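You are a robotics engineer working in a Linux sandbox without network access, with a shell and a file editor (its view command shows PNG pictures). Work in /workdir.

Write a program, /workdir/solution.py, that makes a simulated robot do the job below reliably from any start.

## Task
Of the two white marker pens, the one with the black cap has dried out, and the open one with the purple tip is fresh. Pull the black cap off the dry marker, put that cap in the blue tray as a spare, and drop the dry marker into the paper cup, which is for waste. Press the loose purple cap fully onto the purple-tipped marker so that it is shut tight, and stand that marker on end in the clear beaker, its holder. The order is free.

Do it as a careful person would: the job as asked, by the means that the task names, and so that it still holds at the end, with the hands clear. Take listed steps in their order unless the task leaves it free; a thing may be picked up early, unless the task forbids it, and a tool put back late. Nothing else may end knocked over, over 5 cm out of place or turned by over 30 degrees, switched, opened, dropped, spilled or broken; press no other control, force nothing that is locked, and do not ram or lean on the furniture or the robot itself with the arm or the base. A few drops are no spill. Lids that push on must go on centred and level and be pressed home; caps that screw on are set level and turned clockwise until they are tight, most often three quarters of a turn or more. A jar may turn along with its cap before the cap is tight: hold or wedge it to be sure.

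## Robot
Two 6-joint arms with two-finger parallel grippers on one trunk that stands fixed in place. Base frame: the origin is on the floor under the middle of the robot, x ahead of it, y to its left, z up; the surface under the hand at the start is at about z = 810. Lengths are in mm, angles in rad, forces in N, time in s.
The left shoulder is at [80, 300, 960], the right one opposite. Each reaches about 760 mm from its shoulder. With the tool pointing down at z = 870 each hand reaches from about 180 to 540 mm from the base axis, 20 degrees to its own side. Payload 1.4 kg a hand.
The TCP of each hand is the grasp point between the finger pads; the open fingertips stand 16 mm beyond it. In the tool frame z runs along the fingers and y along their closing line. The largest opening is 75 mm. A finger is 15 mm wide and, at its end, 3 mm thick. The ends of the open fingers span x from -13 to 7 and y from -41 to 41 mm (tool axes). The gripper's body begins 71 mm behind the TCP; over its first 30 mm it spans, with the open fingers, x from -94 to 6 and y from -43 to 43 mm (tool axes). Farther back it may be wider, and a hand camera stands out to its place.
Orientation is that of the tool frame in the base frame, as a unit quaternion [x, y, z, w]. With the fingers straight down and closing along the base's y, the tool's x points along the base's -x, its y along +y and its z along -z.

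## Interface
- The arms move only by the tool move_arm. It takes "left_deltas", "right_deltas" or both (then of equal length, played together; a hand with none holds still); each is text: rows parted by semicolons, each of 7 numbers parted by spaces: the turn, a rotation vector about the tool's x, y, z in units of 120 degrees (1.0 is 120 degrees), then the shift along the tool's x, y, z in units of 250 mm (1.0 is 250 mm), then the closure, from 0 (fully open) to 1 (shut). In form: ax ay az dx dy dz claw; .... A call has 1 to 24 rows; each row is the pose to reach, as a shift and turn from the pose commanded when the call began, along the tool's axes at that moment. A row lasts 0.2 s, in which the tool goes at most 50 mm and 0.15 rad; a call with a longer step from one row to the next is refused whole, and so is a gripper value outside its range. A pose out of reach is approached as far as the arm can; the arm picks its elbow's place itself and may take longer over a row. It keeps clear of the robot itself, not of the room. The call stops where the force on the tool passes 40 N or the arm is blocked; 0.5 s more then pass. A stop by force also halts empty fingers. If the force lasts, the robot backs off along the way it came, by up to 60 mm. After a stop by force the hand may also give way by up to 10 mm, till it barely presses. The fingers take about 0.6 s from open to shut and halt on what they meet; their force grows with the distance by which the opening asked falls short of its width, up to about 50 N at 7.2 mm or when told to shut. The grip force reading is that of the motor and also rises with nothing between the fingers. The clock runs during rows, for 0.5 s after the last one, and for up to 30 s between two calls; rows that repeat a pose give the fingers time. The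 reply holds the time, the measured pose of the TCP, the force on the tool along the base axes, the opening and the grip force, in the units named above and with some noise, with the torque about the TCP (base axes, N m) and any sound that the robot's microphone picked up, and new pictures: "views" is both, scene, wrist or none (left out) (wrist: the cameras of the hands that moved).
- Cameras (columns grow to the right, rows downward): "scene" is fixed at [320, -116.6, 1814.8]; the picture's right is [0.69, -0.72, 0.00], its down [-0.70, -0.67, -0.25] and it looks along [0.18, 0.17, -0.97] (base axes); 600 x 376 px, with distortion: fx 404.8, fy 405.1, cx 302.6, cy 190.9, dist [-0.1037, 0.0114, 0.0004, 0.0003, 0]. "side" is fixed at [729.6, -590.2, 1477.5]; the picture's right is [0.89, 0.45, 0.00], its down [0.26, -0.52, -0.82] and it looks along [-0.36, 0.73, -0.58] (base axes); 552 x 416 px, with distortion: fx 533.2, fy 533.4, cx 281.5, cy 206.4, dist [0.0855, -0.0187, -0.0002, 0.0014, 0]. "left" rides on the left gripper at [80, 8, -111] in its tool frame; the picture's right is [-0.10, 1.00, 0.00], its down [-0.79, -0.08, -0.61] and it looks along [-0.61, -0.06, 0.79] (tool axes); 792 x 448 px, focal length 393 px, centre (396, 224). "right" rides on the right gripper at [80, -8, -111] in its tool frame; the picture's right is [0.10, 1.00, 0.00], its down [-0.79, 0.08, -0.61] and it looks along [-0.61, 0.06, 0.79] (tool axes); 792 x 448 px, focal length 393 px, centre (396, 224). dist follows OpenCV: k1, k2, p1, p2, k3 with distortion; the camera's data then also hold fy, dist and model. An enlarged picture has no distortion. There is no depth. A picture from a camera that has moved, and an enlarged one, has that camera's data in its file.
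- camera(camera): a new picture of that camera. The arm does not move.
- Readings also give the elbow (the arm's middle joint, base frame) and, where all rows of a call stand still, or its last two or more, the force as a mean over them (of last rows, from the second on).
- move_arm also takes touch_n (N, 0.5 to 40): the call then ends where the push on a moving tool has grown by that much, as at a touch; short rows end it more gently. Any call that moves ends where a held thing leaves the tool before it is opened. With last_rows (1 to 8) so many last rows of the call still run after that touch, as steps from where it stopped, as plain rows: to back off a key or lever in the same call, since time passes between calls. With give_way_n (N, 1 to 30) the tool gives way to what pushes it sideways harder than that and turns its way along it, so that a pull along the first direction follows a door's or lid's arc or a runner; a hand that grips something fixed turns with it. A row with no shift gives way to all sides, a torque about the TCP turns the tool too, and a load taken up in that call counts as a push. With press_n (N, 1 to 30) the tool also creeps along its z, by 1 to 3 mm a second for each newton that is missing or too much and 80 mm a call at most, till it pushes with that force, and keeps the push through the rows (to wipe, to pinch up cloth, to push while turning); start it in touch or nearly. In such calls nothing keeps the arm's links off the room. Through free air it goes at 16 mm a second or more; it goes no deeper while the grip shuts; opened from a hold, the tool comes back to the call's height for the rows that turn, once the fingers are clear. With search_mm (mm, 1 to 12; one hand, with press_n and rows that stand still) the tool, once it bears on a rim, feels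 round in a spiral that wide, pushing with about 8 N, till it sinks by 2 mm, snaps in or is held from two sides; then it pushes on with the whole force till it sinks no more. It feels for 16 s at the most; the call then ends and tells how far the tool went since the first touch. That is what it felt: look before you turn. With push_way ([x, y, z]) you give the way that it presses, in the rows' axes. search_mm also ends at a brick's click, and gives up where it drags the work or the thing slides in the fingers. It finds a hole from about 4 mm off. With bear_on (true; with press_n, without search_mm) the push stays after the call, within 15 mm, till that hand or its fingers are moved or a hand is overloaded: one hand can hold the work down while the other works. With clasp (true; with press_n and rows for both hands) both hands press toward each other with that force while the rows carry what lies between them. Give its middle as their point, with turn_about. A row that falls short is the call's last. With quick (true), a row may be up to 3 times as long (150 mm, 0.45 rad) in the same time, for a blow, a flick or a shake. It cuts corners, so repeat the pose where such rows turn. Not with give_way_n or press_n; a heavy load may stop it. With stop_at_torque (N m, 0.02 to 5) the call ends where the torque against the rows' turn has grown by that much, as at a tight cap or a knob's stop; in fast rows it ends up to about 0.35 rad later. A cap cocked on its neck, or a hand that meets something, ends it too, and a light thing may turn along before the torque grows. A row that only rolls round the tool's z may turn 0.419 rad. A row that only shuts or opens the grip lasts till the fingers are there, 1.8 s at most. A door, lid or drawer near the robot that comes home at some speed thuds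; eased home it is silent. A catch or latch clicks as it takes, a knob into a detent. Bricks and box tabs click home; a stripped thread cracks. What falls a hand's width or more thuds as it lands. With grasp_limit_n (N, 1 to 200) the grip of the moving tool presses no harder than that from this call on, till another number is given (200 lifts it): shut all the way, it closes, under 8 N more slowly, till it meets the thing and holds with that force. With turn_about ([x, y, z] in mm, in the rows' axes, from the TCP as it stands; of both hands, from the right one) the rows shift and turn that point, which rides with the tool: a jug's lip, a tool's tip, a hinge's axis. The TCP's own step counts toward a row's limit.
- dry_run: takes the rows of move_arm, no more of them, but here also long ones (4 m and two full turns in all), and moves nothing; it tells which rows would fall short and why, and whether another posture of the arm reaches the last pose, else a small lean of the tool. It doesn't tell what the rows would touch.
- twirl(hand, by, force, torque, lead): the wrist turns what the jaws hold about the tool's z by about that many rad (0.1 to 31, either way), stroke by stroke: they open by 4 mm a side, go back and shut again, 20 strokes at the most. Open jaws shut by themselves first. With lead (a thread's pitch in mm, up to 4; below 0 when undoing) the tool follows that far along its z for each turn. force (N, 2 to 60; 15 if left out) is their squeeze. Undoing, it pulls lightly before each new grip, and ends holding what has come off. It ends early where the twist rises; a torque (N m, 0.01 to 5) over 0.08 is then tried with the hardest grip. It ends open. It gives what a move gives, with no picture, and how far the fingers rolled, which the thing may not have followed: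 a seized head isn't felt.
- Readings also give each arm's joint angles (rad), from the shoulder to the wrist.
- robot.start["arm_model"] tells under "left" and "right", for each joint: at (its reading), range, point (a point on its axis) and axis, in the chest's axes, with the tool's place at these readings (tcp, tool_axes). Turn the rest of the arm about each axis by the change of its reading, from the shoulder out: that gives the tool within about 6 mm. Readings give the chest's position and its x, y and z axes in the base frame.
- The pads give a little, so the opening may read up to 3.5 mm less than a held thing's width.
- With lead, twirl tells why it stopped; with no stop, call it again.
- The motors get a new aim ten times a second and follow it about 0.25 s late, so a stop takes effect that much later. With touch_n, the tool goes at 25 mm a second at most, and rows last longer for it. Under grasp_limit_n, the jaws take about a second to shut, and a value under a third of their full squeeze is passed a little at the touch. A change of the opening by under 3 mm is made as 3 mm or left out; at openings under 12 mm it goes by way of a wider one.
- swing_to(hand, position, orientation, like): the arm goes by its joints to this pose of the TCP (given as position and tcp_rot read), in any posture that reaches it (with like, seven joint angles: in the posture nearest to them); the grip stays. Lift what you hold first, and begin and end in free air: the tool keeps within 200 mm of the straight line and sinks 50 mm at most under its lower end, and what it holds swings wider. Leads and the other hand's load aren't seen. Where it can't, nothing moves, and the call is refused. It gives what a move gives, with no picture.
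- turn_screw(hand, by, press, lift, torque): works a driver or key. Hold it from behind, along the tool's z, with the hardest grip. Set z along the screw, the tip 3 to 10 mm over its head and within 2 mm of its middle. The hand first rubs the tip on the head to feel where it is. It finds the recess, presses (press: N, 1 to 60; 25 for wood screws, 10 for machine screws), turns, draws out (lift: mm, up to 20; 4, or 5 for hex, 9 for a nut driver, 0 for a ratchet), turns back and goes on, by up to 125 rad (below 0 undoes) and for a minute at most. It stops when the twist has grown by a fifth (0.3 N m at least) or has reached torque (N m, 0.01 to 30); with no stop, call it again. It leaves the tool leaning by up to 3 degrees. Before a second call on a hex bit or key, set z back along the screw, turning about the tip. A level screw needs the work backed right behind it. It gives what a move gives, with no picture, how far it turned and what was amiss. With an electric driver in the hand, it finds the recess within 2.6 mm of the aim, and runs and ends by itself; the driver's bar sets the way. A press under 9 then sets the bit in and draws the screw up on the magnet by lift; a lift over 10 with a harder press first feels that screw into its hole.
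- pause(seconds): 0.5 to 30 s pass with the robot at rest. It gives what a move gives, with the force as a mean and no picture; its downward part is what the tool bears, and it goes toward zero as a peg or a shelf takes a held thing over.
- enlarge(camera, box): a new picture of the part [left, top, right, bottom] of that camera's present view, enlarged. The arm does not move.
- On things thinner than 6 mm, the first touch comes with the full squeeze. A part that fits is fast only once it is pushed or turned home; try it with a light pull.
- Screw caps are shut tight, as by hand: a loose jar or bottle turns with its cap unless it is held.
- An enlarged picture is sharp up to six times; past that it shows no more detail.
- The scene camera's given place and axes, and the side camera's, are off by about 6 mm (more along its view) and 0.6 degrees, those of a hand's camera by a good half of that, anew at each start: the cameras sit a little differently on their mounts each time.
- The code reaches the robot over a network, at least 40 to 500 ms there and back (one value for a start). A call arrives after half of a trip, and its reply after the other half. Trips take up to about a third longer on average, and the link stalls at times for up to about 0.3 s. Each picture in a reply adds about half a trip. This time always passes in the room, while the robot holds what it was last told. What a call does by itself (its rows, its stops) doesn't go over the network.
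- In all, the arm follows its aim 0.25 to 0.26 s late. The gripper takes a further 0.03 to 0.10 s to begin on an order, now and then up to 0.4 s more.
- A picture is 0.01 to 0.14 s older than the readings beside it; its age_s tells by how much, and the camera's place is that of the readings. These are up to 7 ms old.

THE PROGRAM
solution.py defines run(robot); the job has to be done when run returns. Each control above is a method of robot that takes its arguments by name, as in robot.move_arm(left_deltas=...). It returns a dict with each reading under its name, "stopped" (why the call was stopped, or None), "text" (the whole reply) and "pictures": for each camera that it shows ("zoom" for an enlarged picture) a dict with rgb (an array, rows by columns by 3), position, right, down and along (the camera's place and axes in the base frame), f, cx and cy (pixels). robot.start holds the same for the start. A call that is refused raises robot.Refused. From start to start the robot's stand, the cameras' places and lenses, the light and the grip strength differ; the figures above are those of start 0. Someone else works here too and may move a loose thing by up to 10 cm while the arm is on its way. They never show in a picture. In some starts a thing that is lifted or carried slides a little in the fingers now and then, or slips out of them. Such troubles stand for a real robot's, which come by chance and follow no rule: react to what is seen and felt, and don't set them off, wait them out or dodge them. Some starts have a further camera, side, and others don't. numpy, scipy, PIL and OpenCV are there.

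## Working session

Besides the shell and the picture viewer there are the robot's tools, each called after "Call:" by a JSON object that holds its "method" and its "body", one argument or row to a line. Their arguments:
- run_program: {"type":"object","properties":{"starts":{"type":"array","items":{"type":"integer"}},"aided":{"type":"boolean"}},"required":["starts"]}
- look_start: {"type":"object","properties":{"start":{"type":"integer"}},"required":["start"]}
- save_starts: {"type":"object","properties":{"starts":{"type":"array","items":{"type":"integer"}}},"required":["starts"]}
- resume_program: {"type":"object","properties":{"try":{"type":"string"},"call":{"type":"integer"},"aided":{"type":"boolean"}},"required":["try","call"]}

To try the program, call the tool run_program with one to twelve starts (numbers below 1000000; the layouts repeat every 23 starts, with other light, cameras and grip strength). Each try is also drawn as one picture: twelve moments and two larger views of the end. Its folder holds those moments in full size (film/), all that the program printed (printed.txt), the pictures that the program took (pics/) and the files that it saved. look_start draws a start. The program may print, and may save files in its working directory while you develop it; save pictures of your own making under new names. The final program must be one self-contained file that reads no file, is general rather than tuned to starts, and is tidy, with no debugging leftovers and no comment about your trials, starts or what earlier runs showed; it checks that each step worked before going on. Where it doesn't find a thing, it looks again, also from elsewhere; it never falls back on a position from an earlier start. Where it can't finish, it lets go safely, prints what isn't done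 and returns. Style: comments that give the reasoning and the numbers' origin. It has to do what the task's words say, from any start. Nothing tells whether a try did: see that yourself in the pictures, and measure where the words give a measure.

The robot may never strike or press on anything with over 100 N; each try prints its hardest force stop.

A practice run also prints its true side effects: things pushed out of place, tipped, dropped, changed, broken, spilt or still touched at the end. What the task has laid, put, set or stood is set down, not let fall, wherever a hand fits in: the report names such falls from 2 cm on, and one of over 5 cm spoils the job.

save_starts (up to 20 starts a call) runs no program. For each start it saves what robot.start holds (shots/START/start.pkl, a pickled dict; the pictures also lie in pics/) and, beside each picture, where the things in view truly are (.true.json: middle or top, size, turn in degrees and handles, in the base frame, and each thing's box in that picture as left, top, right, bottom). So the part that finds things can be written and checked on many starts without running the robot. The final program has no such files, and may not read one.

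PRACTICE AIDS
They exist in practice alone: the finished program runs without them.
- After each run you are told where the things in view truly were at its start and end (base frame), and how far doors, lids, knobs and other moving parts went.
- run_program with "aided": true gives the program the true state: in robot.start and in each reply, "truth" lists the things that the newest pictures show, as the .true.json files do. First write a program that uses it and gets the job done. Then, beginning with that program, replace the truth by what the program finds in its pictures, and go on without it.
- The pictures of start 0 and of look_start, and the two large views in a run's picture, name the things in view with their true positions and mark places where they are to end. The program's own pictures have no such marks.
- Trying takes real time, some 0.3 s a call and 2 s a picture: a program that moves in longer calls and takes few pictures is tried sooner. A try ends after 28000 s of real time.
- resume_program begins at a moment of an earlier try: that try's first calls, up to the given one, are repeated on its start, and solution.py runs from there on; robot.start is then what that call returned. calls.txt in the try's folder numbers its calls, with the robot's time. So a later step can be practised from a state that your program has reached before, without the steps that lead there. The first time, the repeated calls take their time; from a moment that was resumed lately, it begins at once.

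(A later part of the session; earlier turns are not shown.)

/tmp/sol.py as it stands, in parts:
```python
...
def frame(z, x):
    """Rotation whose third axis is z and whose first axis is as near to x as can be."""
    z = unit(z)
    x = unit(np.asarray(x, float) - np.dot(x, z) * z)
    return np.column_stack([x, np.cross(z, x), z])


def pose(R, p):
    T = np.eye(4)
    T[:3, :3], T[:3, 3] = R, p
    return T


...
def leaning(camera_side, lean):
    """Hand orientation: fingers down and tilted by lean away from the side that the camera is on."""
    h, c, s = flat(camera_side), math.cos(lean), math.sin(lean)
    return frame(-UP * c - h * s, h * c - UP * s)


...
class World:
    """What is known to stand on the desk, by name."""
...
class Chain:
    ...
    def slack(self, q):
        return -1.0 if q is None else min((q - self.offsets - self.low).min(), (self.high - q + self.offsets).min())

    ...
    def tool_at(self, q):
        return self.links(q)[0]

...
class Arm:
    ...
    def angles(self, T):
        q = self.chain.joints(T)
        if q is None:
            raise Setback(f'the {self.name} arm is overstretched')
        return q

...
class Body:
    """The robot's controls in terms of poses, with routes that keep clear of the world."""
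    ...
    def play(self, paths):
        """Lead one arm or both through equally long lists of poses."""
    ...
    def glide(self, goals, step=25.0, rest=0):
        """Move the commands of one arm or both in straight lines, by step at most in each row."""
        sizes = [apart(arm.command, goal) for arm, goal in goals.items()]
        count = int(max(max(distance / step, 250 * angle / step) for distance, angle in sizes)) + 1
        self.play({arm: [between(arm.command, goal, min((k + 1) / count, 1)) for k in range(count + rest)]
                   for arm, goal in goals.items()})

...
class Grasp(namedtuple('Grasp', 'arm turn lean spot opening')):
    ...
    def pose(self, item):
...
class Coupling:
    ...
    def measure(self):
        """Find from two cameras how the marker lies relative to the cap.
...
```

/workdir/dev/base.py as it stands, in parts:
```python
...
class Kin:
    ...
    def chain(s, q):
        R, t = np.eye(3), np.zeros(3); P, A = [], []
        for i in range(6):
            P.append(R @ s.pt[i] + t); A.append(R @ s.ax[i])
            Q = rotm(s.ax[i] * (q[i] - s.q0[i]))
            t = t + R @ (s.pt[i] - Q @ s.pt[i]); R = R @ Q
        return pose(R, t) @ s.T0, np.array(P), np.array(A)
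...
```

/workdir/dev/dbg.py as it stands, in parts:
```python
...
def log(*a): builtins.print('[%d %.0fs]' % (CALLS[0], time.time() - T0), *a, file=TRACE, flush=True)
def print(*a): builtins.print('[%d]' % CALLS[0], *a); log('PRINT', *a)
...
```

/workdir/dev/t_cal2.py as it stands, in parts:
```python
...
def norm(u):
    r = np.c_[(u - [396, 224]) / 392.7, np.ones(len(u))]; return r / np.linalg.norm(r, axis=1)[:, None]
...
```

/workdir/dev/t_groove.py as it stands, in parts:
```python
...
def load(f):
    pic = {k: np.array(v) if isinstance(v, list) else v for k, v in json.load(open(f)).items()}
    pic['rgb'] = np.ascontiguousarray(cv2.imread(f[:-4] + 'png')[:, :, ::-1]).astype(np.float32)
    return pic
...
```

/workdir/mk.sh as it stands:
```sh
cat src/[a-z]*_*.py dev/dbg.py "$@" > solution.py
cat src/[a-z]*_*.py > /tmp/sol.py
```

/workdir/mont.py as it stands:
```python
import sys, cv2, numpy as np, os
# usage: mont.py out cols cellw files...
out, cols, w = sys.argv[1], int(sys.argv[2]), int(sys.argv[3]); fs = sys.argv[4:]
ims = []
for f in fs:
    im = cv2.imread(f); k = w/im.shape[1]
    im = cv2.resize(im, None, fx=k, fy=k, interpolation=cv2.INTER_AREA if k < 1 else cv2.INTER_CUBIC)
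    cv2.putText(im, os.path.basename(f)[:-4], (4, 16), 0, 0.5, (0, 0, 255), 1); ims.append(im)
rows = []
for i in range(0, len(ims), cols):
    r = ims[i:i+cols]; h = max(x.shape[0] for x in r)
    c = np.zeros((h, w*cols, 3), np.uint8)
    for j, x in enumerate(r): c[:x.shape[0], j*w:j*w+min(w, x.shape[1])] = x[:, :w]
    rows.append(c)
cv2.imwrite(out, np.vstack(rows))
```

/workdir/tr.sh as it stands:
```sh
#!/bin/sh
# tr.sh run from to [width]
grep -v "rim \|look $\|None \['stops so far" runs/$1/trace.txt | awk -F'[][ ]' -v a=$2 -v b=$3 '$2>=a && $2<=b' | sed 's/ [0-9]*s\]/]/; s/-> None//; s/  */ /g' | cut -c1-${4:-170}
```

```bash
cd /workdir && ./tr.sh 025_start3 81 780 200 | grep -v "drive\|route n\|plan_insertion\|travel\|sight\|lower\|grip\|stand_by\|locate_held\|recover\|edges_within\|plan_meeting" | sed 's/cup:\[[^]]*\]//; s/beaker:\[[^]]*\]//; s/tray:\[[^]]*\] \[[^]]*\]//; s/black marker:black/black/; s/purple marker:purple/purple/; s/purple cap:purple/purple/; s/\[1: \(left\|right\) .. \(left\|right\)\]/\1/' | cut -c1-175 | awk '!/plan_grasps/ || /-> $/' | head -120
```

```text
[81] TRUE slip right purple cap: off(tool) [ 79.6 -23.8 50.8] tilt believed 3 true 90
[81] TRUE slip [('', [470.0, 161.0, 819.0], 0.0, 90), ('', [500.0, -89.0, 819.0], 0.0, 90), (' cap', [478.0, -43.0, 819.0], 163.0, 90), (' cap', [470.0, 108.0, 819.0], 0.0, 90
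[81] /pick !! the purple cap slipped out of the fingers
[81] PRINT Setback: the purple cap slipped out of the fingers
[91] /look    black marker+ [470.9 130.5 818.9] [ 0. -1. 0.] purple marker [ 500.7 -119.6 819. ]
[91] plan_grasps purple cap [484.9 -21.8 819. ] [-0.3 -0.95 -0. ] right [3: -68 .. -42] -> 
[91] plan_grasps purple cap [484.9 -21.8 819. ] [-0.3 -0.95 -0. ] left [3: -68 .. -42] -> 
[91] plan_grasps purple marker [ 500.7 -119.6 819. ] [-0. -1. -0.] right [3: -68 .. -42] -> 
[91] relocate purple cap [484.9 -21.8 819. ] [-0.3 -0.95 -0. ]
[91] pick purple cap [484.9 -21.8 819. ] [-0.3 -0.95 -0. ] grasp(right turn 0 lean 20 s 22 o 32)
[106] /pick !! a hand is held back by something
[106] /relocate !! a hand is held back by something
[106] PRINT Setback: a hand is held back by something
[116] /look    black marker+ [471. 130.5 818.9] [ 0. -1. 0.] purple marker [ 502.5 -119.4 819. 
[116] pick black marker+ [471. 130.5 818.9] [ 0. -1. 0.] grasp(left turn 180 lean 10 s 24 o 42)
[136] TRUE pick left black marker: off(tool) [ 2.7 -0.5 -1.6] tilt believed 89 true 91 cap off [ 3.8 -0.8 -1.3] len 52.0 axis true [-0.98 -0.01 0.18] believed [-0.98 0. 0.17]
[142] /look    purple marker [ 502.5 -119.4 819. ] [-0. -1. -0.] purple cap [484.7 -21.7 819. ] [
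[142] take_barrel left -1
[143] TEXT stopped in row 15 (left hand): the held thing left the tool; the commanded pose is now the measured one ['stopped in row 15 (left hand): the held thing left the too
[144] /take_barrel !! the black marker slipped out of the fingers
[144] PRINT Setback: the black marker slipped out of the fingers
[154] /look    black marker+ [493.1 81.1 819. ] [ 0.68 -0.73 0. ] purple marker [ 502.5 -119.4 
[154] plan_grasps purple cap [484.7 -21.7 819. ] [-0.29 -0.96 -0. ] right [3: -68 .. -42] -> 
[154] plan_grasps purple cap [484.7 -21.7 819. ] [-0.29 -0.96 -0. ] left [3: -68 .. -42] -> 
[154] plan_grasps purple marker [ 502.5 -119.4 818.9] [-0. -1. -0.] right [3: -68 .. -42] -> 
[154] relocate purple cap [484.7 -21.7 819. ] [-0.29 -0.96 -0. ]
[154] pick purple cap [484.7 -21.7 819. ] [-0.29 -0.96 -0. ] grasp(left turn -90 lean 30 s 22 o 62)
[174] TRUE pick left purple cap: off(tool) [ 6.3 0.8 -2.7] tilt believed 89 true 91
[174] put_aside left
[174] plan_laying left purple cap [-2.2 21.5 12.1] [ 0. -1. -0.] [14: [467.37 10. 810. ] .. [ 507.37 -120. 810. ]] 810.00 -> T[467.4 16.6 829.4] z[-0. -0.37 -0.93] x[ 0. 0.93 
[191] TRUE put_aside [('', [471.0, 103.0, 819.0], 42.0, 90), ('', [500.0, -89.0, 819.0], 0.0, 90)]
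[198] /look    black marker+ [493. 81.1 819. ] [ 0.68 -0.73 0. ] purple marker [ 500.9 -118.6 8
[198] plan_grasps purple cap [491.9 11.8 819. ] [-1. -0.01 0. ] right [3: -68 .. -42] -> 
[198] plan_grasps purple cap [491.9 11.8 819. ] [-1. -0.01 0. ] left [3: -68 .. -42] -> 
[198] plan_grasps purple marker [ 500.9 -118.6 818.9] [-0. -1. -0.] right [3: -68 .. -42] -> 
[198] relocate purple marker [ 500.9 -118.6 818.9] [-0. -1. -0.]
[198] pick purple marker [ 500.9 -118.6 818.9] [-0. -1. -0.] grasp(left turn 180 lean 38 s -68 o 42)
[218] TRUE pick left purple marker: off(tool) [ 5. 0.3 -3.9] tilt believed 89 true 91
[218] put_aside left
[218] plan_laying left purple marker [-55.8 0. 55. ] [-0.79 0. 0.62] [14: [467.37 10. 810. ] .. [ 507.37 -120. 810. ]] 810.00 -> T[420.7 -70. 828.4] z[ 0.64 -0. -0.77] x[-0.77
[220] PRINT CHAOS drop purple marker False [ 439. -106. 857.] [ 1. -0.3 -0.1]
[223] gap 0.0
[224] TRUE slip left purple marker: off(tool) [28.5 3.5 26.3] tilt believed 84 true 90
[224] TRUE slip [('', [471.0, 103.0, 819.0], 42.0, 90), ('', [430.0, -101.0, 819.0], 73.0, 90), (' cap', [470.0, 11.0, 819.0], 90.0, 90), (' cap', [507.0, 64.0, 819.0], 42.0, 
[224] /put_aside !! the purple marker slipped out of the fingers
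[224] /relocate !! the purple marker slipped out of the fingers
[224] PRINT Setback: the purple marker slipped out of the fingers
[234] /look    black marker+ [493. 81.1 818.9] [ 0.68 -0.73 0. ] purple marker [ 459.7 -108.5 81
[234] plan_grasps purple cap [492. 11.9 819. ] [-1. -0.01 0. ] right [3: -68 .. -42] -> 
[234] plan_grasps purple cap [492. 11.9 819. ] [-1. -0.01 0. ] left [3: -68 .. -42] -> 
[234] relocate purple cap [492. 11.9 819. ] [-1. -0.01 0. ]
[234] pick purple cap [492. 11.9 819. ] [-1. -0.01 0. ] grasp(left turn 0 lean 20 s 22 o 42)
[258] TRUE pick left purple cap: off(tool) [10.5 -1.5 2.4] tilt believed 88 true 89
[258] put_aside left
[258] plan_laying left purple cap [-22.1 0. 18.1] [ 0.94 -0. -0.34] [14: [467.37 10. 810. ] .. [ 507.37 -120. 810. ]] 810.00 -> T[462.3 7.1 829. ] z[ 0.32 0.19 -0.93] x[-0.8 -
[259] PRINT CHAOS drop purple cap True [470. 11. 876.] [-0.9 -0.3 -0. ]
[262] gap 0.0
[263] TRUE slip left purple cap: off(tool) [ 6.6 -22.6 58.9] tilt believed 90 true 90
[263] TRUE slip [('', [471.0, 103.0, 819.0], 42.0, 90), ('', [430.0, -101.0, 819.0], 73.0, 90), (' cap', [492.0, -5.0, 819.0], 98.0, 90), (' cap', [507.0, 64.0, 819.0], 42.0, 
[263] /put_aside !! the purple cap slipped out of the fingers
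[263] /relocate !! the purple cap slipped out of the fingers
[263] PRINT Setback: the purple cap slipped out of the fingers
[273] /look    black marker+ [493.1 81.1 818.9] [ 0.68 -0.73 0. ] purple marker [ 459.6 -108.5 8
[273] pick black marker+ [493.1 81.1 818.9] [ 0.68 -0.73 0. ] grasp(left turn 180 lean 20 s 24 o 42)
[293] TEXT stopped in row 6 (left hand): the held thing left the tool; the commanded pose is now the measured one ['stopped in row 6 (left hand): the held thing left the tool;
[294] /pick !! the black marker slipped out of the fingers
[294] PRINT Setback: the black marker slipped out of the fingers
[304] /look    black marker+ [508.9 92. 819. ] [ 0.67 -0.74 0. ] purple marker [ 460.8 -108.7 81
[304] pick black marker+ [508.9 92. 819. ] [ 0.67 -0.74 0. ] grasp(left turn 180 lean 45 s 24 o 32)
[324] TRUE pick left black marker: off(tool) [ 0.8 -1.2 -2. ] tilt believed 89 true 92 cap off [ 1.6 -2. -1.9] len 52.5 axis true [-0.7 -0.02 0.72] believed [-0.71 0. 0.71]
[330] /look    purple marker [ 460.8 -108.8 819. ] [ 0.96 -0.29 -0. ] purple cap [514. -1.4 819. ]
[330] take_barrel left -1
[330] /take_barrel !! the hands have no place to meet
[330] PRINT Setback: the hands have no place to meet
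[339] /look    purple marker [ 460.8 -108.8 819. ] [ 0.96 -0.28 -0. ] purple cap [513.9 -1.6 818.
[339] take_barrel left -1
[339] /take_barrel !! the hands have no place to meet
[339] PRINT Setback: the hands have no place to meet
[348] /look    purple marker [ 460.7 -108.8 818.9] [ 0.96 -0.29 -0. ] purple cap [514. -1.4 818.9
[348] put_aside left
[348] plan_laying left black marker+ [14.8 -0. -3.1] [-0.71 0. 0.71] [14: [467.37 10. 810. ] .. [ 507.37 -120. 810. ]] 810.00 -> T[499.4 68.5 829.9] z[ 0.56 0.32 -0.77] x[-0.6
[364] TRUE put_aside [('', [460.0, 44.0, 819.0], -59.0, 90), ('', [430.0, -101.0, 819.0], 73.0, 90)]
[371] /look    black marker+ [487.7 60.7 819. ] [0.86 0.51 0. ] purple marker [ 459.6 -108.5 818
[371] plan_grasps purple cap [513.9 -1.5 818.9] [-0.99 -0.15 0. ] right [3: -68 .. -42] -> 
[371] plan_grasps purple cap [513.9 -1.5 818.9] [-0.99 -0.15 0. ] left [3: -68 .. -42] -> 
[371] relocate purple cap [513.9 -1.5 818.9] [-0.99 -0.15 0. ]
[371] pick purple cap [513.9 -1.5 818.9] [-0.99 -0.15 0. ] grasp(left turn 0 lean 20 s 22 o 42)
[395] TRUE pick left purple cap: off(tool) [ 7.1 -0.5 -3.1] tilt believed 89 true 90
[395] put_aside left
[395] plan_laying left purple cap [-22.1 0. 18.1] [ 0.94 0. -0.34] [14: [467.37 10. 810. ] .. [ 507.37 -120. 810. ]] 810.00 -> T[464.5 -25. 829. ] z[ 0.19 -0.32 -0.93] x[-0.46
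[411] TRUE put_aside [('', [460.0, 44.0, 819.0], -59.0, 90), ('', [430.0, -101.0, 819.0], 73.0, 90)]
[418] /look    black marker+ [487.8 60.7 818.9] [0.86 0.51 0. ] purple marker [ 460.8 -108.8 81
[418] pick purple cap [478.2 -40.7 819. ] [-0.5 0.86 0. ] grasp(right turn 180 lean 0 s 22 o 42)
[436] TRUE pick right purple cap: off(tool) [3.1 0.9 2.2] tilt believed 90 true 90
[439] /look black marker+ [487.8 60.7 818.9] [0.86 0.51 0. ] purple marker [ 460.8 -108.8 818.9] [ 0.96 -0.28 -0. ]   tray:[554.
[439] pick purple marker [ 460.8 -108.8 818.9] [ 0.96 -0.28 -0. ] grasp(left turn 180 lean 20 s -68 o 42)
[463] TRUE pick left purple marker: off(tool) [ 5.4 -0.8 -1.7] tilt believed 89 true 92
[463] TRUE pick right purple cap: off(tool) [3.6 1.9 0.4] tilt believed 61 true 60
[467] /look    black marker+ [487.8 60.8 818.9] [0.86 0.51 0. ] fit#96
[467] bring_together left right
[473] shut False
[474] measure gap 53.5 aside [-0.83 -1.62 -2.79] angle 1.0 fit#96
[480] measure gap 36.3 aside [0.57 2.2 5.01] angle 9.0 fit#98
[486] measure gap 36.1 aside [-0.16 -0.27 -0.42] angle 8.4 fit#100
[495] measure gap 21.2 aside [-0.85 3.33 11.1 ] angle 6.5 fit#102
[504] measure gap 21.9 aside [ 2.9 5.99 10.5 ] angle 7.5 fit#104
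[512] measure gap 21.6 aside [ -0.36 -6.58 -17.67] angle 7.8 fit#106
[532] measure gap 37.5 aside [ 0.44 -3.92 -12.09] angle 2.4 fit#108
[532] enter 0.00 -> False 
[538] measure gap 34.7 aside [0.91 0.84 0.45] angle 8.5 fit#110
[547] measure gap 21.1 aside [2.42 4.94 8.91] angle 8.9 fit#112
[556] measure gap 21.6 aside [2.46 5.13 9.35] angle 8.5 fit#114
[563] measure gap 21.3 aside [2.61 5.15 9.08] angle 9.1 fit#116
[582] measure !! the right camera does not show marker and cap clearly
[582] enter 2.40 !! the right camera does not show marker and cap clearly
[582] untangle 
[585] /shut !! the right camera does not show marker and cap clearly
[585] PRINT Setback: the right camera does not show marker and cap clearly
[591] /look  black marker+ [487.8 60.8 818.9] [0.86 0.51 0. ]   fit#119
[591] bring_together left right
```

```bash
cd /workdir && python mont.py v/m.png 4 320 $(for i in 096 097 098 099 100 101 102 103 104 105 106 107; do echo runs/025_start3/fit$i.png; done); ./tr.sh 025_start3 467 533 200 | grep "travel\|drive\|measure" | head -30
```

```text
[469] travel left T[460.4 112.7 950.7] z[ 0.02 -0.7 -0.71] x[-0.64 0.54 -0.55] off 1.7
[473] travel right T[543. -8.3 985.4] z[ 0.8 0.56 -0.22] x[-0.61 0.75 -0.27] off 1.5
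[474] measure gap 53.5 aside [-0.83 -1.62 -2.79] angle 1.0 fit#96
[480] measure gap 36.3 aside [0.57 2.2 5.01] angle 9.0 fit#98
[486] measure gap 36.1 aside [-0.16 -0.27 -0.42] angle 8.4 fit#100
[495] measure gap 21.2 aside [-0.85 3.33 11.1 ] angle 6.5 fit#102
[504] measure gap 21.9 aside [ 2.9 5.99 10.5 ] angle 7.5 fit#104
[512] measure gap 21.6 aside [ -0.36 -6.58 -17.67] angle 7.8 fit#106
[520] drive 16.00 0 [ 0.31 -0.38 -1.73] [ 0.02 -0.03 -0.13] -> 19.84 aside [-0.8 -4. -9.7] ang 8.4 F [-6. 0.8 -3.6] [-0.2 0.2 -1.9]
[521] drive 15.00 2 [ 0.31 -0.38 -1.73] [ 0.02 -0.03 -0.13] -> 17.05 aside [ -2.2 -5.2 -10. ] ang 8.5 F [-9.9 3.4 -2.9] [ 2.4 -3.1 -1.3]
[522] drive 13.50 2.50 0.00 [ 0.02 -0.03 -0.13] [-0.26 0.32 1.44] -> 16.57 aside [-2.6 -4.8 -8.1] ang 8.1 F [-5.3 1.4 -3.5] [ 1.6 -2.3 0.7]
[523] drive 13.50 2.50 0.00 [ 0.02 -0.03 -0.13] [-0.51 0.63 2.89] -> 15.89 aside [-3.2 -4.9 -7.2] ang 8.0 F [ 2.3 0.3 -2.4] [2.8 0. 2. ]
[524] drive 14.89 3 0.00 [ 0.01 -0.02 -0.08] [-0.31 0.38 1.73] -> 16.25 aside [-1.7 -3.9 -7.5] ang 5.3 F [ 7. 0. -0.5] [ 2.8 -2.5 1.3]
[525] drive 15.25 3 0.00 [ 0.01 -0.01 -0.04] [-0.15 0.19 0.87] -> 16.27 aside [-2. -4.3 -7.9] ang 3.2 F [6.3 0.4 0.3] [ 1.8 -2.1 0.6]
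[526] drive 15.27 3 0.00 [ 0. -0. -0.] [-0. 0. 0.] -> 16.37 aside [-2.1 -4.8 -9. ] ang 0.5 F [6.3 0.1 1.8] [ 4.3 -0.4 0.1]
[527] drive 15.37 4 -> 15.10 aside [-2.7 -5.2 -9.1] ang 0.7 F [-3.4 2.4 -1.9] [ 3.8 -1.8 0.8]
[528] drive 16.50 0 -> 19.24 aside [-0.3 -3.5 -9.4] ang 0.5 F [ 3.7 -0.3 0.9] [ 2. 0. -0.7]
[529] drive 26.00 0 -> 28.96 aside [ 2.1 -2.3 -11.1] ang 0.8 F [ 6.3 -0.7 1.8] [ 1.7 -0.4 -1. ]
[530] drive 35.50 0 -> 38.16 aside [ 1.4 -2.7 -10.7] ang 0.8 F [ 7.4 -1.4 0.8] [ 2.4 0.7 -0.2]
[532] measure gap 37.5 aside [ 0.44 -3.92 -12.09] angle 2.4 fit#108
```

View /workdir/v/m.png

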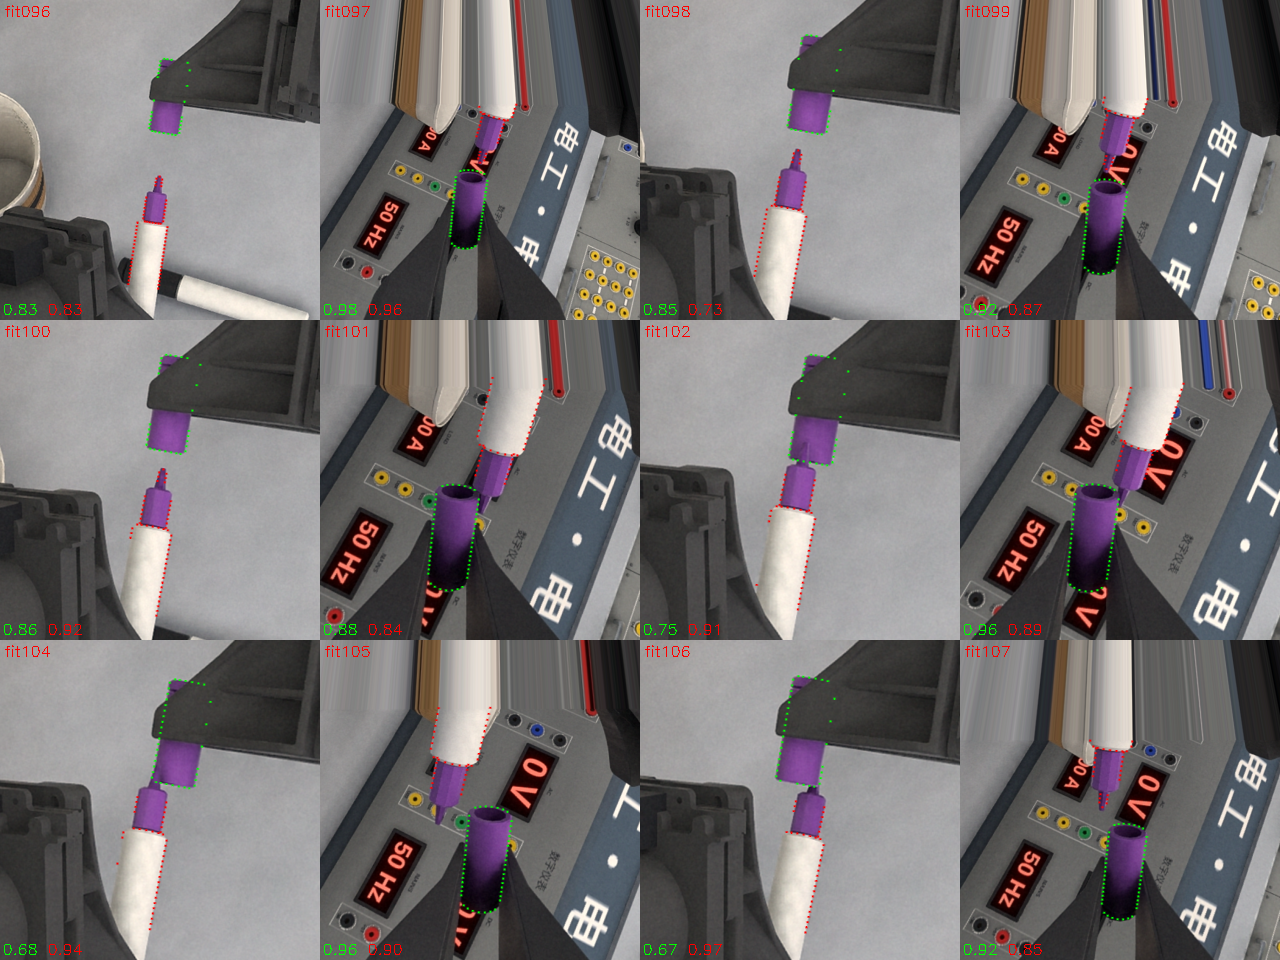

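```bash
cd /workdir && ./tr.sh 025_start3 473 513 260 | grep -v "measure" | head; ls runs/025_start3 | grep -v "^fit" ; sed -n '485,496p' runs/025_start3/calls.txt; ls runs/025_start3/pics | tail -3; grep "solve n" runs/025_start3/trace.txt | tail -1
```

```text
[473] travel right T[543. -8.3 985.4] z[ 0.8 0.56 -0.22] x[-0.61 0.75 -0.27] off 1.5
[473] shut False
calls.txt
film
film.png
pics
printed.txt
solution.py
trace.txt
485 775.1 s enlarge
486 775.7 s enlarge
487 777.1 s move_arm
488 778.4 s move_arm
489 779.6 s move_arm
490 780.9 s move_arm
491 782.1 s move_arm
492 783.3 s move_arm
493 784.5 s move_arm
494 784.9 s enlarge
495 785.5 s enlarge
496 786.9 s move_arm
797_zoom.png
809_scene.json
809_scene.png
[47 189s]    solve n=45 rms 0.90 max 2.9 [-0.1  0.2  0.9 -1.4 -0.   0.3 -0.2  1.4  5. ] [ 0.3 -0.3  0.3  2.2 -0.6 -1.5 10.7 -0.2 -0.9] fit#33
```

```bash
cd /workdir && python - <<'EOF'
import json,glob,numpy as np
np.set_printoptions(precision=2,suppress=True)
from scipy.spatial.transform import Rotation as Ro
prev=None;n=0
for f in sorted(glob.glob('runs/025_start3/pics/*zoom.json')):
    p=json.load(open(f)); pos=np.array(p['position'])
    if np.linalg.norm(pos-[400,-20,990])<45:
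        print(f[-13:],pos,np.array(p['right']),np.array(p['along']))
EOF
```

```text
406_zoom.json [373.4 -14.6 956.6] [-0.06  1.    0.03] [ 0.84  0.07 -0.54]
507_zoom.json [396.9 -12.4 987.7] [-0.07  0.38  0.92] [1.   0.01 0.07]
513_zoom.json [396.9 -12.4 987.7] [-0.07  0.38  0.92] [1.   0.01 0.07]
523_zoom.json [396.6 -14.9 981.3] [-0.04  0.41  0.91] [ 1.   -0.    0.04]
532_zoom.json [395.9 -18.1 972.5] [0.01 0.44 0.9 ] [ 1.   -0.02  0.  ]
540_zoom.json [396.2 -16.1 979. ] [-0.04  0.4   0.91] [ 1.   -0.    0.05]
561_zoom.json [399.4 -13.6 988.2] [-0.07  0.38  0.92] [ 1.   -0.    0.08]
567_zoom.json [399.4 -13.6 988.2] [-0.07  0.38  0.92] [ 1.   -0.    0.08]
576_zoom.json [400.1 -14.7 985.4] [-0.05  0.4   0.92] [ 1.   -0.01  0.06]
585_zoom.json [399.3 -17.  981.2] [-0.03  0.41  0.91] [ 1.   -0.02  0.04]
592_zoom.json [398.9 -19.4 977. ] [-0.01  0.43  0.9 ] [ 1.   -0.03  0.02]
613_zoom.json [396.3 -16.1 981.4] [-0.04  0.4   0.92] [1.   0.   0.05]
```

```bash
cd /workdir && for r in runs/019* runs/02[0-5]*; do python - $r <<'EOF'
import sys,re,numpy as np,os
r=sys.argv[1]
if not os.path.exists(r+'/trace.txt'): sys.exit()
out=[];last=None
for l in open(r+'/trace.txt'):
    m=re.match(r'\[(\d+) .*measure.*gap ([\d.]+) aside \[([^\]]*)\]',l)
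    if m:
        c=int(m[1]); out.append('%.0f:%.1f(%s)'%(float(m[2]),np.linalg.norm([float(x) for x in m[3].split()]),c-last-2 if last and c-last<12 else '')); last=c
    m=re.search(r'enter.*-> (\w+)',l)
    if m: out.append(m[1][0])
    if 'bring_together' in l: out.append('|')
if out: print(r[5:],' '.join(out)[:230])
EOF
done
```

```text
019_start4 | 78:6.0() 38:5.7(2) 35:1.8(3) 24:2.1(4) T
019_start5 | 57:15.9() 34:2.8(7) 36:1.9(7) 21:1.7(2) T
019_start6 | 74:19.8() 35:4.1(7) 38:0.0(2) 18:0.9(4) 42:2.7() F 32:5.8(1) 37:1.4(1) 20:4.7(5) 22:1.9(7) 20:0.9(4) T
019_start7 | 60:14.8() 35:2.6(3) 33:0.9(2) 22:0.9(2) T
019_start8 | | | | | | | | | | | 63:33.6() 37:2.2(7) 33:1.9(7) 22:2.0(3) T
019_start9 | 67:6.6() 37:0.9(3) 20:2.0(2) T
022_start10 | 67:7.8() 36:3.1(7) 35:3.3(7) 35:1.8(7) 22:1.6(7) T
022_start4 | 76:4.3() 34:2.2(5) 36:2.6(3) 34:2.7(3) 19:1.2(7) 23:1.5(4) T
022_start8 | 64:3.5() 35:2.0(7) 35:2.1(5) 35:0.8(7) 22:1.0(2) T
023_start12 | 62:1.9() 38:0.6(3) 19:2.2(6) T
023_start35 | 64:3.4() 38:0.5(5) 21:2.3(7) T
023_start4 | 64:2.9() 38:1.3(7) 21:2.6(4) T
024_start0 | | | 56:4.8() 37:1.8(7) 21:2.1(2) T
024_start2 | | | | | | | | | | | | | | | | | | | |
024_start3 | | | | | | | | | | | | | | | | | |
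025_start0 | | | 57:5.1() 35:0.9(4) 21:1.4(2) T
025_start1 | 54:10.8() 38:5.8(3) 36:0.8(3) 24:9.8(7) | 52:3.1() 36:2.1(4) 36:0.4(1) 22:3.4(7) T
025_start3 | 54:3.3() 36:5.5(4) 36:0.5(4) 21:11.6(7) 22:12.4(7) 22:18.9(6) 38:12.7() F 35:1.3(4) 21:10.5(7) 22:10.9(7) 21:10.8(5) | | | 56:4.4() 36:5.1(7) 36:1.0(4) 22:0.6(3) T
025_start5 | |
025_start6 | | | 63:10.4() 37:4.7(7) 34:1.0(6) 22:1.3(3) T
```

```bash
cd /workdir && cat > dev/exp15.py <<'EOF'

def run(robot):
    body = Body(robot, World())
    np.set_printoptions(precision=1, suppress=True, linewidth=200)
    out = []
    for arm, T in ((body.left, pose(frame([0.02, -0.7, -0.71], [-0.64, 0.54, -0.55]), [400, 200, 1000])),):
        body.room = 0
        q0 = arm.angles(arm.command); q1 = arm.angles(T)
        body.play({arm: [arm.chain.tool_at(q) for q in np.linspace(q0, q1, 20)]})
        q = q1.copy(); rec = []
        sc = np.array([1, -1, -1, 2.5, 2.5, 2.5])
        for d in [-0.03, 0.03] + [-0.003] * 10 + [0.003] * 10 + [-0.03, 0.03, -0.015, 0.015, -0.01, 0.01, 0.03, -0.03]:
            q = q + d * sc
            body.glide({arm: arm.chain.tool_at(q)}, rest=1)
            rec.append(np.r_[q - q1, arm.angles(arm.pose) - q1])
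        np.save('rec.npy', np.array(rec))
        builtins.print(arm.chain.slack(q1))
EOF
sh mk.sh dev/exp15.py
```

```text
(no output)
```

Call:
{"method": "run_program", "body": {
  "starts": [3,4],
  "aided": true
}}

```text
start 3: the program ran to its end; ended at 42 s after 31 calls; force stops 0; side effects: none; picture: runs/026_start3/film.png
truly, at the start (base frame, mm): marker middle [470.0, 161.0, 819.0], turned 0.0 degrees; paper cup middle [620.0, 110.0, 866.0], turned 0.0 degrees; marker middle [500.0, -89.0, 819.0], turned 0.0 degrees; beaker middle [560.0, -170.0, 875.0], turned 0.0 degrees; parts tray middle [550.0, 430.0, 845.0], turned 90.0 degrees; experiment module middle [590.0, -390.0, 860.0], turned 0.0 degrees; marker cap middle [470.0, 108.0, 819.0], turned 0.0 degrees; marker cap middle [460.0, 70.0, 831.0], turned 0.0 degrees; first desk right drawer middle [542.0, -230.0, 691.0], slid to 0.0 (shut 0.0, open 320.0); first desk left drawer middle [542.0, 370.0, 691.0], slid to 0.0 (shut 0.0, open 320.0); first power console direct voltage knob middle [751.0, -280.0, 930.0], turned to 0.0 degrees (shut 0.0, open 240.0); first power console voltage knob middle [751.0, 330.0, 925.0], turned to -0.0 degrees (shut 0.0, open 228.0); first power console direct current switch middle [755.0, -180.0, 910.0], turned to -7.0 degrees (shut -7.0, open 7.0); first power console start button middle [755.0, 522.0, 890.0], slid to -0.0 (shut 0.0, open 3.0)
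truly, at the end (base frame, mm): marker middle [470.0, 161.0, 819.0], turned 0.0 degrees; paper cup middle [620.0, 110.0, 866.0], turned 0.0 degrees; marker middle [500.0, -89.0, 819.0], turned 0.0 degrees; beaker middle [560.0, -170.0, 875.0], turned 0.0 degrees; experiment module middle [590.0, -390.0, 860.0], turned 0.0 degrees; marker cap middle [470.0, 108.0, 819.0], turned 0.0 degrees; marker cap middle [460.0, 70.0, 831.0], turned 0.0 degrees; first desk right drawer middle [542.0, -230.0, 691.0], slid to 0.0 (shut 0.0, open 320.0); parts tray middle [550.0, 430.0, 845.0], turned 90.0 degrees; first power console direct voltage knob middle [751.0, -280.0, 930.0], turned to 0.0 degrees (shut 0.0, open 240.0); first power console direct current switch middle [755.0, -180.0, 910.0], turned to -7.0 degrees (shut -7.0, open 7.0); first power console voltage knob middle [751.0, 330.0, 925.0], turned to -0.0 degrees (shut 0.0, open 228.0); first desk left drawer middle [542.0, 370.0, 691.0], slid to 0.0 (shut 0.0, open 320.0)
truly, parts that move: first desk right drawer slides from 0 (shut) to 320 (open) mm: 0 at the start, 0 to 0 on the way, 0 at the end; first desk left drawer slides from 0 (shut) to 320 (open) mm: 0 at the start, 0 to 0 on the way, 0 at the end; first power console direct voltage knob turns from 0 (shut) to 240 (open) degrees: 0 at the start, 0 to 0 on the way, 0 at the end; first power console voltage knob turns from 0 (shut) to 228 (open) degrees: -0 at the start, -0 to -0 on the way, -0 at the end; first power console direct current switch turns from -7 (shut) to 7 (open) degrees: -7 at the start, -7 to -7 on the way, -7 at the end; first power console start button slides from 0 (shut) to 3 (open) mm: -0 at the start, -0 to -0 on the way, -0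 at the end
0.22068210625035745

start 4: the program ran to its end; ended at 34 s after 31 calls; force stops 0; side effects: none; picture: runs/026_start4/film.png
truly, at the start (base frame, mm): marker middle [420.0, 111.0, 819.0], turned 0.0 degrees; paper cup middle [570.0, 60.0, 866.0], turned 0.0 degrees; marker middle [450.0, -139.0, 819.0], turned 0.0 degrees; beaker middle [510.0, -220.0, 875.0], turned 0.0 degrees; parts tray middle [500.0, 380.0, 845.0], turned 90.0 degrees; first desk left drawer middle [492.0, 320.0, 691.0], slid to 0.0 (shut 0.0, open 320.0); first desk right drawer middle [492.0, -280.0, 691.0], slid to 0.0 (shut 0.0, open 320.0); experiment module middle [540.0, -440.0, 860.0], turned 0.0 degrees; marker cap middle [420.0, 58.0, 819.0], turned 0.0 degrees; marker cap middle [410.0, 20.0, 831.0], turned 0.0 degrees; first power console voltage knob middle [701.0, 280.0, 925.0], turned to -0.0 degrees (shut 0.0, open 228.0); first power console direct voltage knob middle [701.0, -330.0, 930.0], turned to 0.0 degrees (shut 0.0, open 240.0); first power console direct current switch middle [705.0, -230.0, 910.0], turned to -7.0 degrees (shut -7.0, open 7.0); first power console start button middle [705.0, 472.0, 890.0], slid to -0.0 (shut 0.0, open 3.0)
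truly, at the end (base frame, mm): marker middle [420.0, 111.0, 819.0], turned 0.0 degrees; paper cup middle [570.0, 60.0, 866.0], turned 0.0 degrees; marker middle [450.0, -139.0, 819.0], turned 0.0 degrees; beaker middle [510.0, -220.0, 875.0], turned 0.0 degrees; marker cap middle [420.0, 58.0, 819.0], turned 0.0 degrees; marker cap middle [410.0, 20.0, 831.0], turned 0.0 degrees; parts tray middle [500.0, 380.0, 845.0], turned 90.0 degrees; first desk right drawer middle [492.0, -280.0, 691.0], slid to 0.0 (shut 0.0, open 320.0); experiment module middle [540.0, -440.0, 860.0], turned 0.0 degrees; first power console voltage knob middle [701.0, 280.0, 925.0], turned to -0.0 degrees (shut 0.0, open 228.0); first desk left drawer middle [492.0, 320.0, 691.0], slid to 0.0 (shut 0.0, open 320.0); first power console direct voltage knob middle [701.0, -330.0, 930.0], turned to 0.0 degrees (shut 0.0, open 240.0); first power console direct current switch middle [705.0, -230.0, 910.0], turned to -7.0 degrees (shut -7.0, open 7.0); first contactor module stop button middle [744.0, 267.0, 1215.0], slid to -0.0 (shut 0.0, open 3.0); first reverse contactor plunger middle [677.0, 327.0, 1287.0], slid to -0.0 (shut 0.0, open 5.0); first contactor module reverse button middle [744.0, 327.0, 1215.0], slid to -0.0 (shut 0.0, open 3.0)
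truly, parts that move: first desk left drawer slides from 0 (shut) to 320 (open) mm: 0 at the start, 0 to 0 on the way, 0 at the end; first desk right drawer slides from 0 (shut) to 320 (open) mm: 0 at the start, 0 to 0 on the way, 0 at the end; first power console voltage knob turns from 0 (shut) to 228 (open) degrees: -0 at the start, -0 to -0 on the way, -0 at the end; first power console direct voltage knob turns from 0 (shut) to 240 (open) degrees: 0 at the start, 0 to 0 on the way, 0 at the end; first power console direct current switch turns from -7 (shut) to 7 (open) degrees: -7 at the start, -7 to -7 on the way, -7 at the end; first power console start button slides from 0 (shut) to 3 (open) mm: -0 at the start, -0 to -0 on the way, -0 at the end; first contactor module stop button slides from 0 (shut) to 3 (open) mm: -0 at the start, -0 to -0 on the way, -0 at the end; first reverse contactor plunger slides from 0 (shut) to 5 (open) mm: -0 at the start, -0 to -0 on the way, -0 at the end
0.22151113572804015
```

```bash
cd /workdir && python - <<'EOF'
import numpy as np
np.set_printoptions(precision=1,suppress=True,linewidth=200)
a,b=[np.load(f'runs/026_start{s}/rec.npy')*1000 for s in (3,4)]
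print('lead mrad (cmd-actual): start 3 | start 4 | actual step start 3')
for k in range(len(a)):
    print('%4.0f'%(a[k,0]-(a[k-1,0] if k else 0)),' '.join('%5.1f'%v for v in a[k,:6]-a[k,6:]),'|',' '.join('%5.1f'%v for v in b[k,:6]-b[k,6:]),'|',' '.join('%5.1f'%v for v in a[k,6:]-a[k-1,6:]))
EOF
```

```text
lead mrad (cmd-actual): start 3 | start 4 | actual step start 3
 -30  -0.8   9.8   7.7  -4.1  -8.6   0.3 |   1.2   9.7   9.3  -5.2 -15.8  -1.0 | -29.9  30.4  28.9 -75.7 -75.4 -79.9
  30   5.4 -11.5  -4.3  -1.0   6.3   3.8 |   8.7 -14.8 -11.5   4.6   1.0   5.9 |  23.8  -8.7 -18.0  71.9  60.1  71.5
  -3   3.9  -9.9   0.9  -4.0  -0.9   2.8 |   6.6  -6.3  -9.8   7.7  -6.5   5.3 |  -1.5   1.4  -2.1  -4.5  -0.2  -6.5
  -3   0.1  -5.9   2.0  -3.6  -2.5  -4.3 |   3.6  -5.7  -4.2  -0.9  -7.4  -3.3 |   0.8  -1.0   1.9  -7.9  -6.0  -0.4
  -3  -1.0  -4.8   7.4  -4.8  -4.7  -3.0 |   0.3  -1.8  -3.2  -0.3  -9.7   0.7 |  -1.9   1.9  -2.4  -6.3  -5.3  -8.8
  -3  -0.5  -1.8   9.4  -4.1 -14.3   0.8 |   1.1  -0.0   1.3  -5.4  -8.1  -1.4 |  -3.5   0.1   1.0  -8.1   2.1 -11.3
  -3  -1.4   2.8   1.9   2.2 -12.4   0.9 |  -0.1   2.1   6.6 -12.4 -12.9  -9.1 |  -2.1  -1.7  10.5 -13.8  -9.3  -7.6
  -3  -0.7   5.9   3.1  -2.9 -15.2   1.6 |  -1.1   6.4   2.3   3.0 -12.7   0.7 |  -3.7  -0.1   1.8  -2.4  -4.8  -8.1
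  -3  -2.3   8.4   1.2   0.8  -7.3  -2.1 |  -0.5   8.4   4.3  -0.6 -12.3   1.0 |  -1.4   0.5   4.9 -11.2 -15.3  -3.8
  -3  -1.9  10.9   2.3   0.7 -10.0  -2.7 |  -2.1   6.5   3.0  -2.8 -10.7  -3.3 |  -3.4   0.5   2.0  -7.5  -4.9  -6.9
  -3  -1.6   7.7   4.3  -2.2  -9.6  -1.8 |  -0.2   6.1   7.4  -5.1 -14.3  -5.2 |  -3.3   6.3   1.0  -4.6  -7.9  -8.4
  -3  -1.8   8.2   6.7  -3.3 -12.5  -5.8 |  -1.7   6.0   5.5  -3.6 -13.4  -5.4 |  -2.8   2.5   0.6  -6.4  -4.6  -3.6
   3  -2.8   6.0   1.3   2.6  -4.4  -1.6 |   0.5   4.0  -0.5   5.0  -5.9   1.0 |   4.0  -0.8   2.4   1.6  -0.5   3.4
   3   0.9   3.3  -0.9   3.6   0.7   7.0 |   1.0  -0.0  -3.2  12.0   1.3   8.4 |  -0.7  -0.4  -0.8   6.5   2.4  -1.1
   3   2.1   1.4  -4.8   6.9   6.9  11.7 |   3.6  -1.5  -6.0   3.6   2.7   5.8 |   1.8  -1.0   0.9   4.3   1.3   2.8
   3   3.8  -4.0  -4.7   2.2   7.9  -1.2 |   4.6  -7.0  -5.0   4.7   4.8   9.8 |   1.3   2.4  -3.1  12.1   6.5  20.3
   3   3.6  -5.6  -2.8  -2.6   4.5   2.9 |   7.6  -9.3  -6.9   8.6   0.4  14.0 |   3.2  -1.4  -4.9  12.3  10.9   3.4
   3   2.1  -7.6  -6.3  -0.5   8.2  -0.3 |   5.7  -9.0 -11.3  10.9   4.7  15.1 |   4.5  -0.9   0.5   5.4   3.8  10.7
   3   2.3  -5.7 -10.4   8.4   7.3   3.3 |   5.7 -10.3 -11.4   6.7   6.2   3.6 |   2.8  -4.9   1.1  -1.3   8.4   3.9
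   3   2.4 -12.9  -4.4  -2.9   9.1   2.8 |   7.0 -12.0  -5.5   3.4   4.5   8.9 |   2.9   4.2  -9.0  18.7   5.8   8.0
   3   2.0 -11.9  -8.6   3.3   9.2   4.3 |   5.1 -12.3  -7.4   6.6   7.4   9.0 |   3.4  -4.0   1.3   1.4   7.3   6.0
   3   2.3 -10.5  -8.6   6.1   8.4   6.2 |   4.1 -10.9  -6.0   8.4   6.4   8.8 |   2.7  -4.4  -3.0   4.7   8.3   5.7
 -30  -5.1  15.3   4.3  -3.8  -4.8  -8.6 |  -0.1  16.7   2.4   0.5 -13.1  -0.4 | -22.6   4.2  17.1 -65.1 -61.8 -60.2
  30   3.0 -10.4 -12.2   5.8   4.3   4.2 |   7.1 -10.1 -12.8   6.8   5.1   8.6 |  21.9  -4.3 -13.6  65.4  66.0  62.2
 -15  -3.6   3.9   3.1  -9.6 -10.3  -1.3 |  -0.9   4.5   1.2   3.3 -10.1   2.3 |  -8.3   0.7  -0.2 -22.1 -22.9 -32.0
  15   1.4 -11.4 -10.0   5.3   9.9   2.1 |   7.1  -2.5 -10.9  12.3   1.5  12.7 |  10.0   0.3  -2.0  22.6  17.3  34.1
 -10  -2.8  -0.9  -1.7  -5.7 -10.3   1.0 |   1.3   5.3   0.3  -3.9 -11.9   2.4 |  -5.8  -0.5   1.7 -14.0  -4.9 -24.0
  10   2.2  -8.6 -10.0  10.6   7.1   7.0 |   5.3  -6.3  -7.5   5.0   7.6   2.1 |   5.0  -2.3  -1.6   8.7   7.6  19.0
  30   5.0 -13.9   1.9  -6.5   4.4   0.8 |   7.2  -9.8  -8.2   5.9   3.1   8.1 |  27.2 -24.7 -41.9  92.1  77.8  81.3
 -30  -0.7  10.2   6.7  -4.8  -9.0  -4.7 |  -2.5   5.0   7.3  -9.2  -9.1  -8.1 | -24.3   6.0  25.2 -76.6 -61.7 -69.5
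```

```bash
cd /workdir && cat > dev/exp15.py <<'EOF'

def run(robot):
    body = Body(robot, World())
    for arm in body.arms:
        s = arm.side
        for T in (pose(frame([0.02, -0.7 * s, -0.71], [-0.64, 0.54 * s, -0.55]), [400, 200 * s, 1000]),
                  pose(leaning([-1, 0.5 * s, 0], 0.9), [520, 60 * s, 1030]),
                  pose(leaning([-1, 0, 0], 0.4), [370, 300 * s, 990])):
            q0 = arm.angles(arm.command); q1 = arm.angles(T)
            body.play({arm: [arm.chain.tool_at(q) for q in np.linspace(q0, q1, 20)]})
            rec = []
            sc = np.array([1, 1, -1, 1.5, 1.5, 1.5])
            for d in [-0.02, 0.02, -0.02, 0.02, -0.02]:
                body.glide({arm: arm.chain.tool_at(q1 + d * sc)}, rest=1)
                rec.append(np.r_[q1 + d * sc - np.array(arm.readings)[[0, 1, 3, 4, 5, 6]], q1 + d * sc - arm.angles(arm.pose)])
            r = np.array(rec) * 1000
            f = lambda v: ' '.join('%4.1f' % x for x in v)
            log(arm.name, f((r[2, :6] - r[1, :6]) / -2 * np.sign(sc)), '|', f((r[4, :6] - r[3, :6]) / -2 * np.sign(sc)), '| g', f(r[1:, 6:].mean(0)))
EOF
sh mk.sh dev/exp15.py
```

```text
(no output)
```

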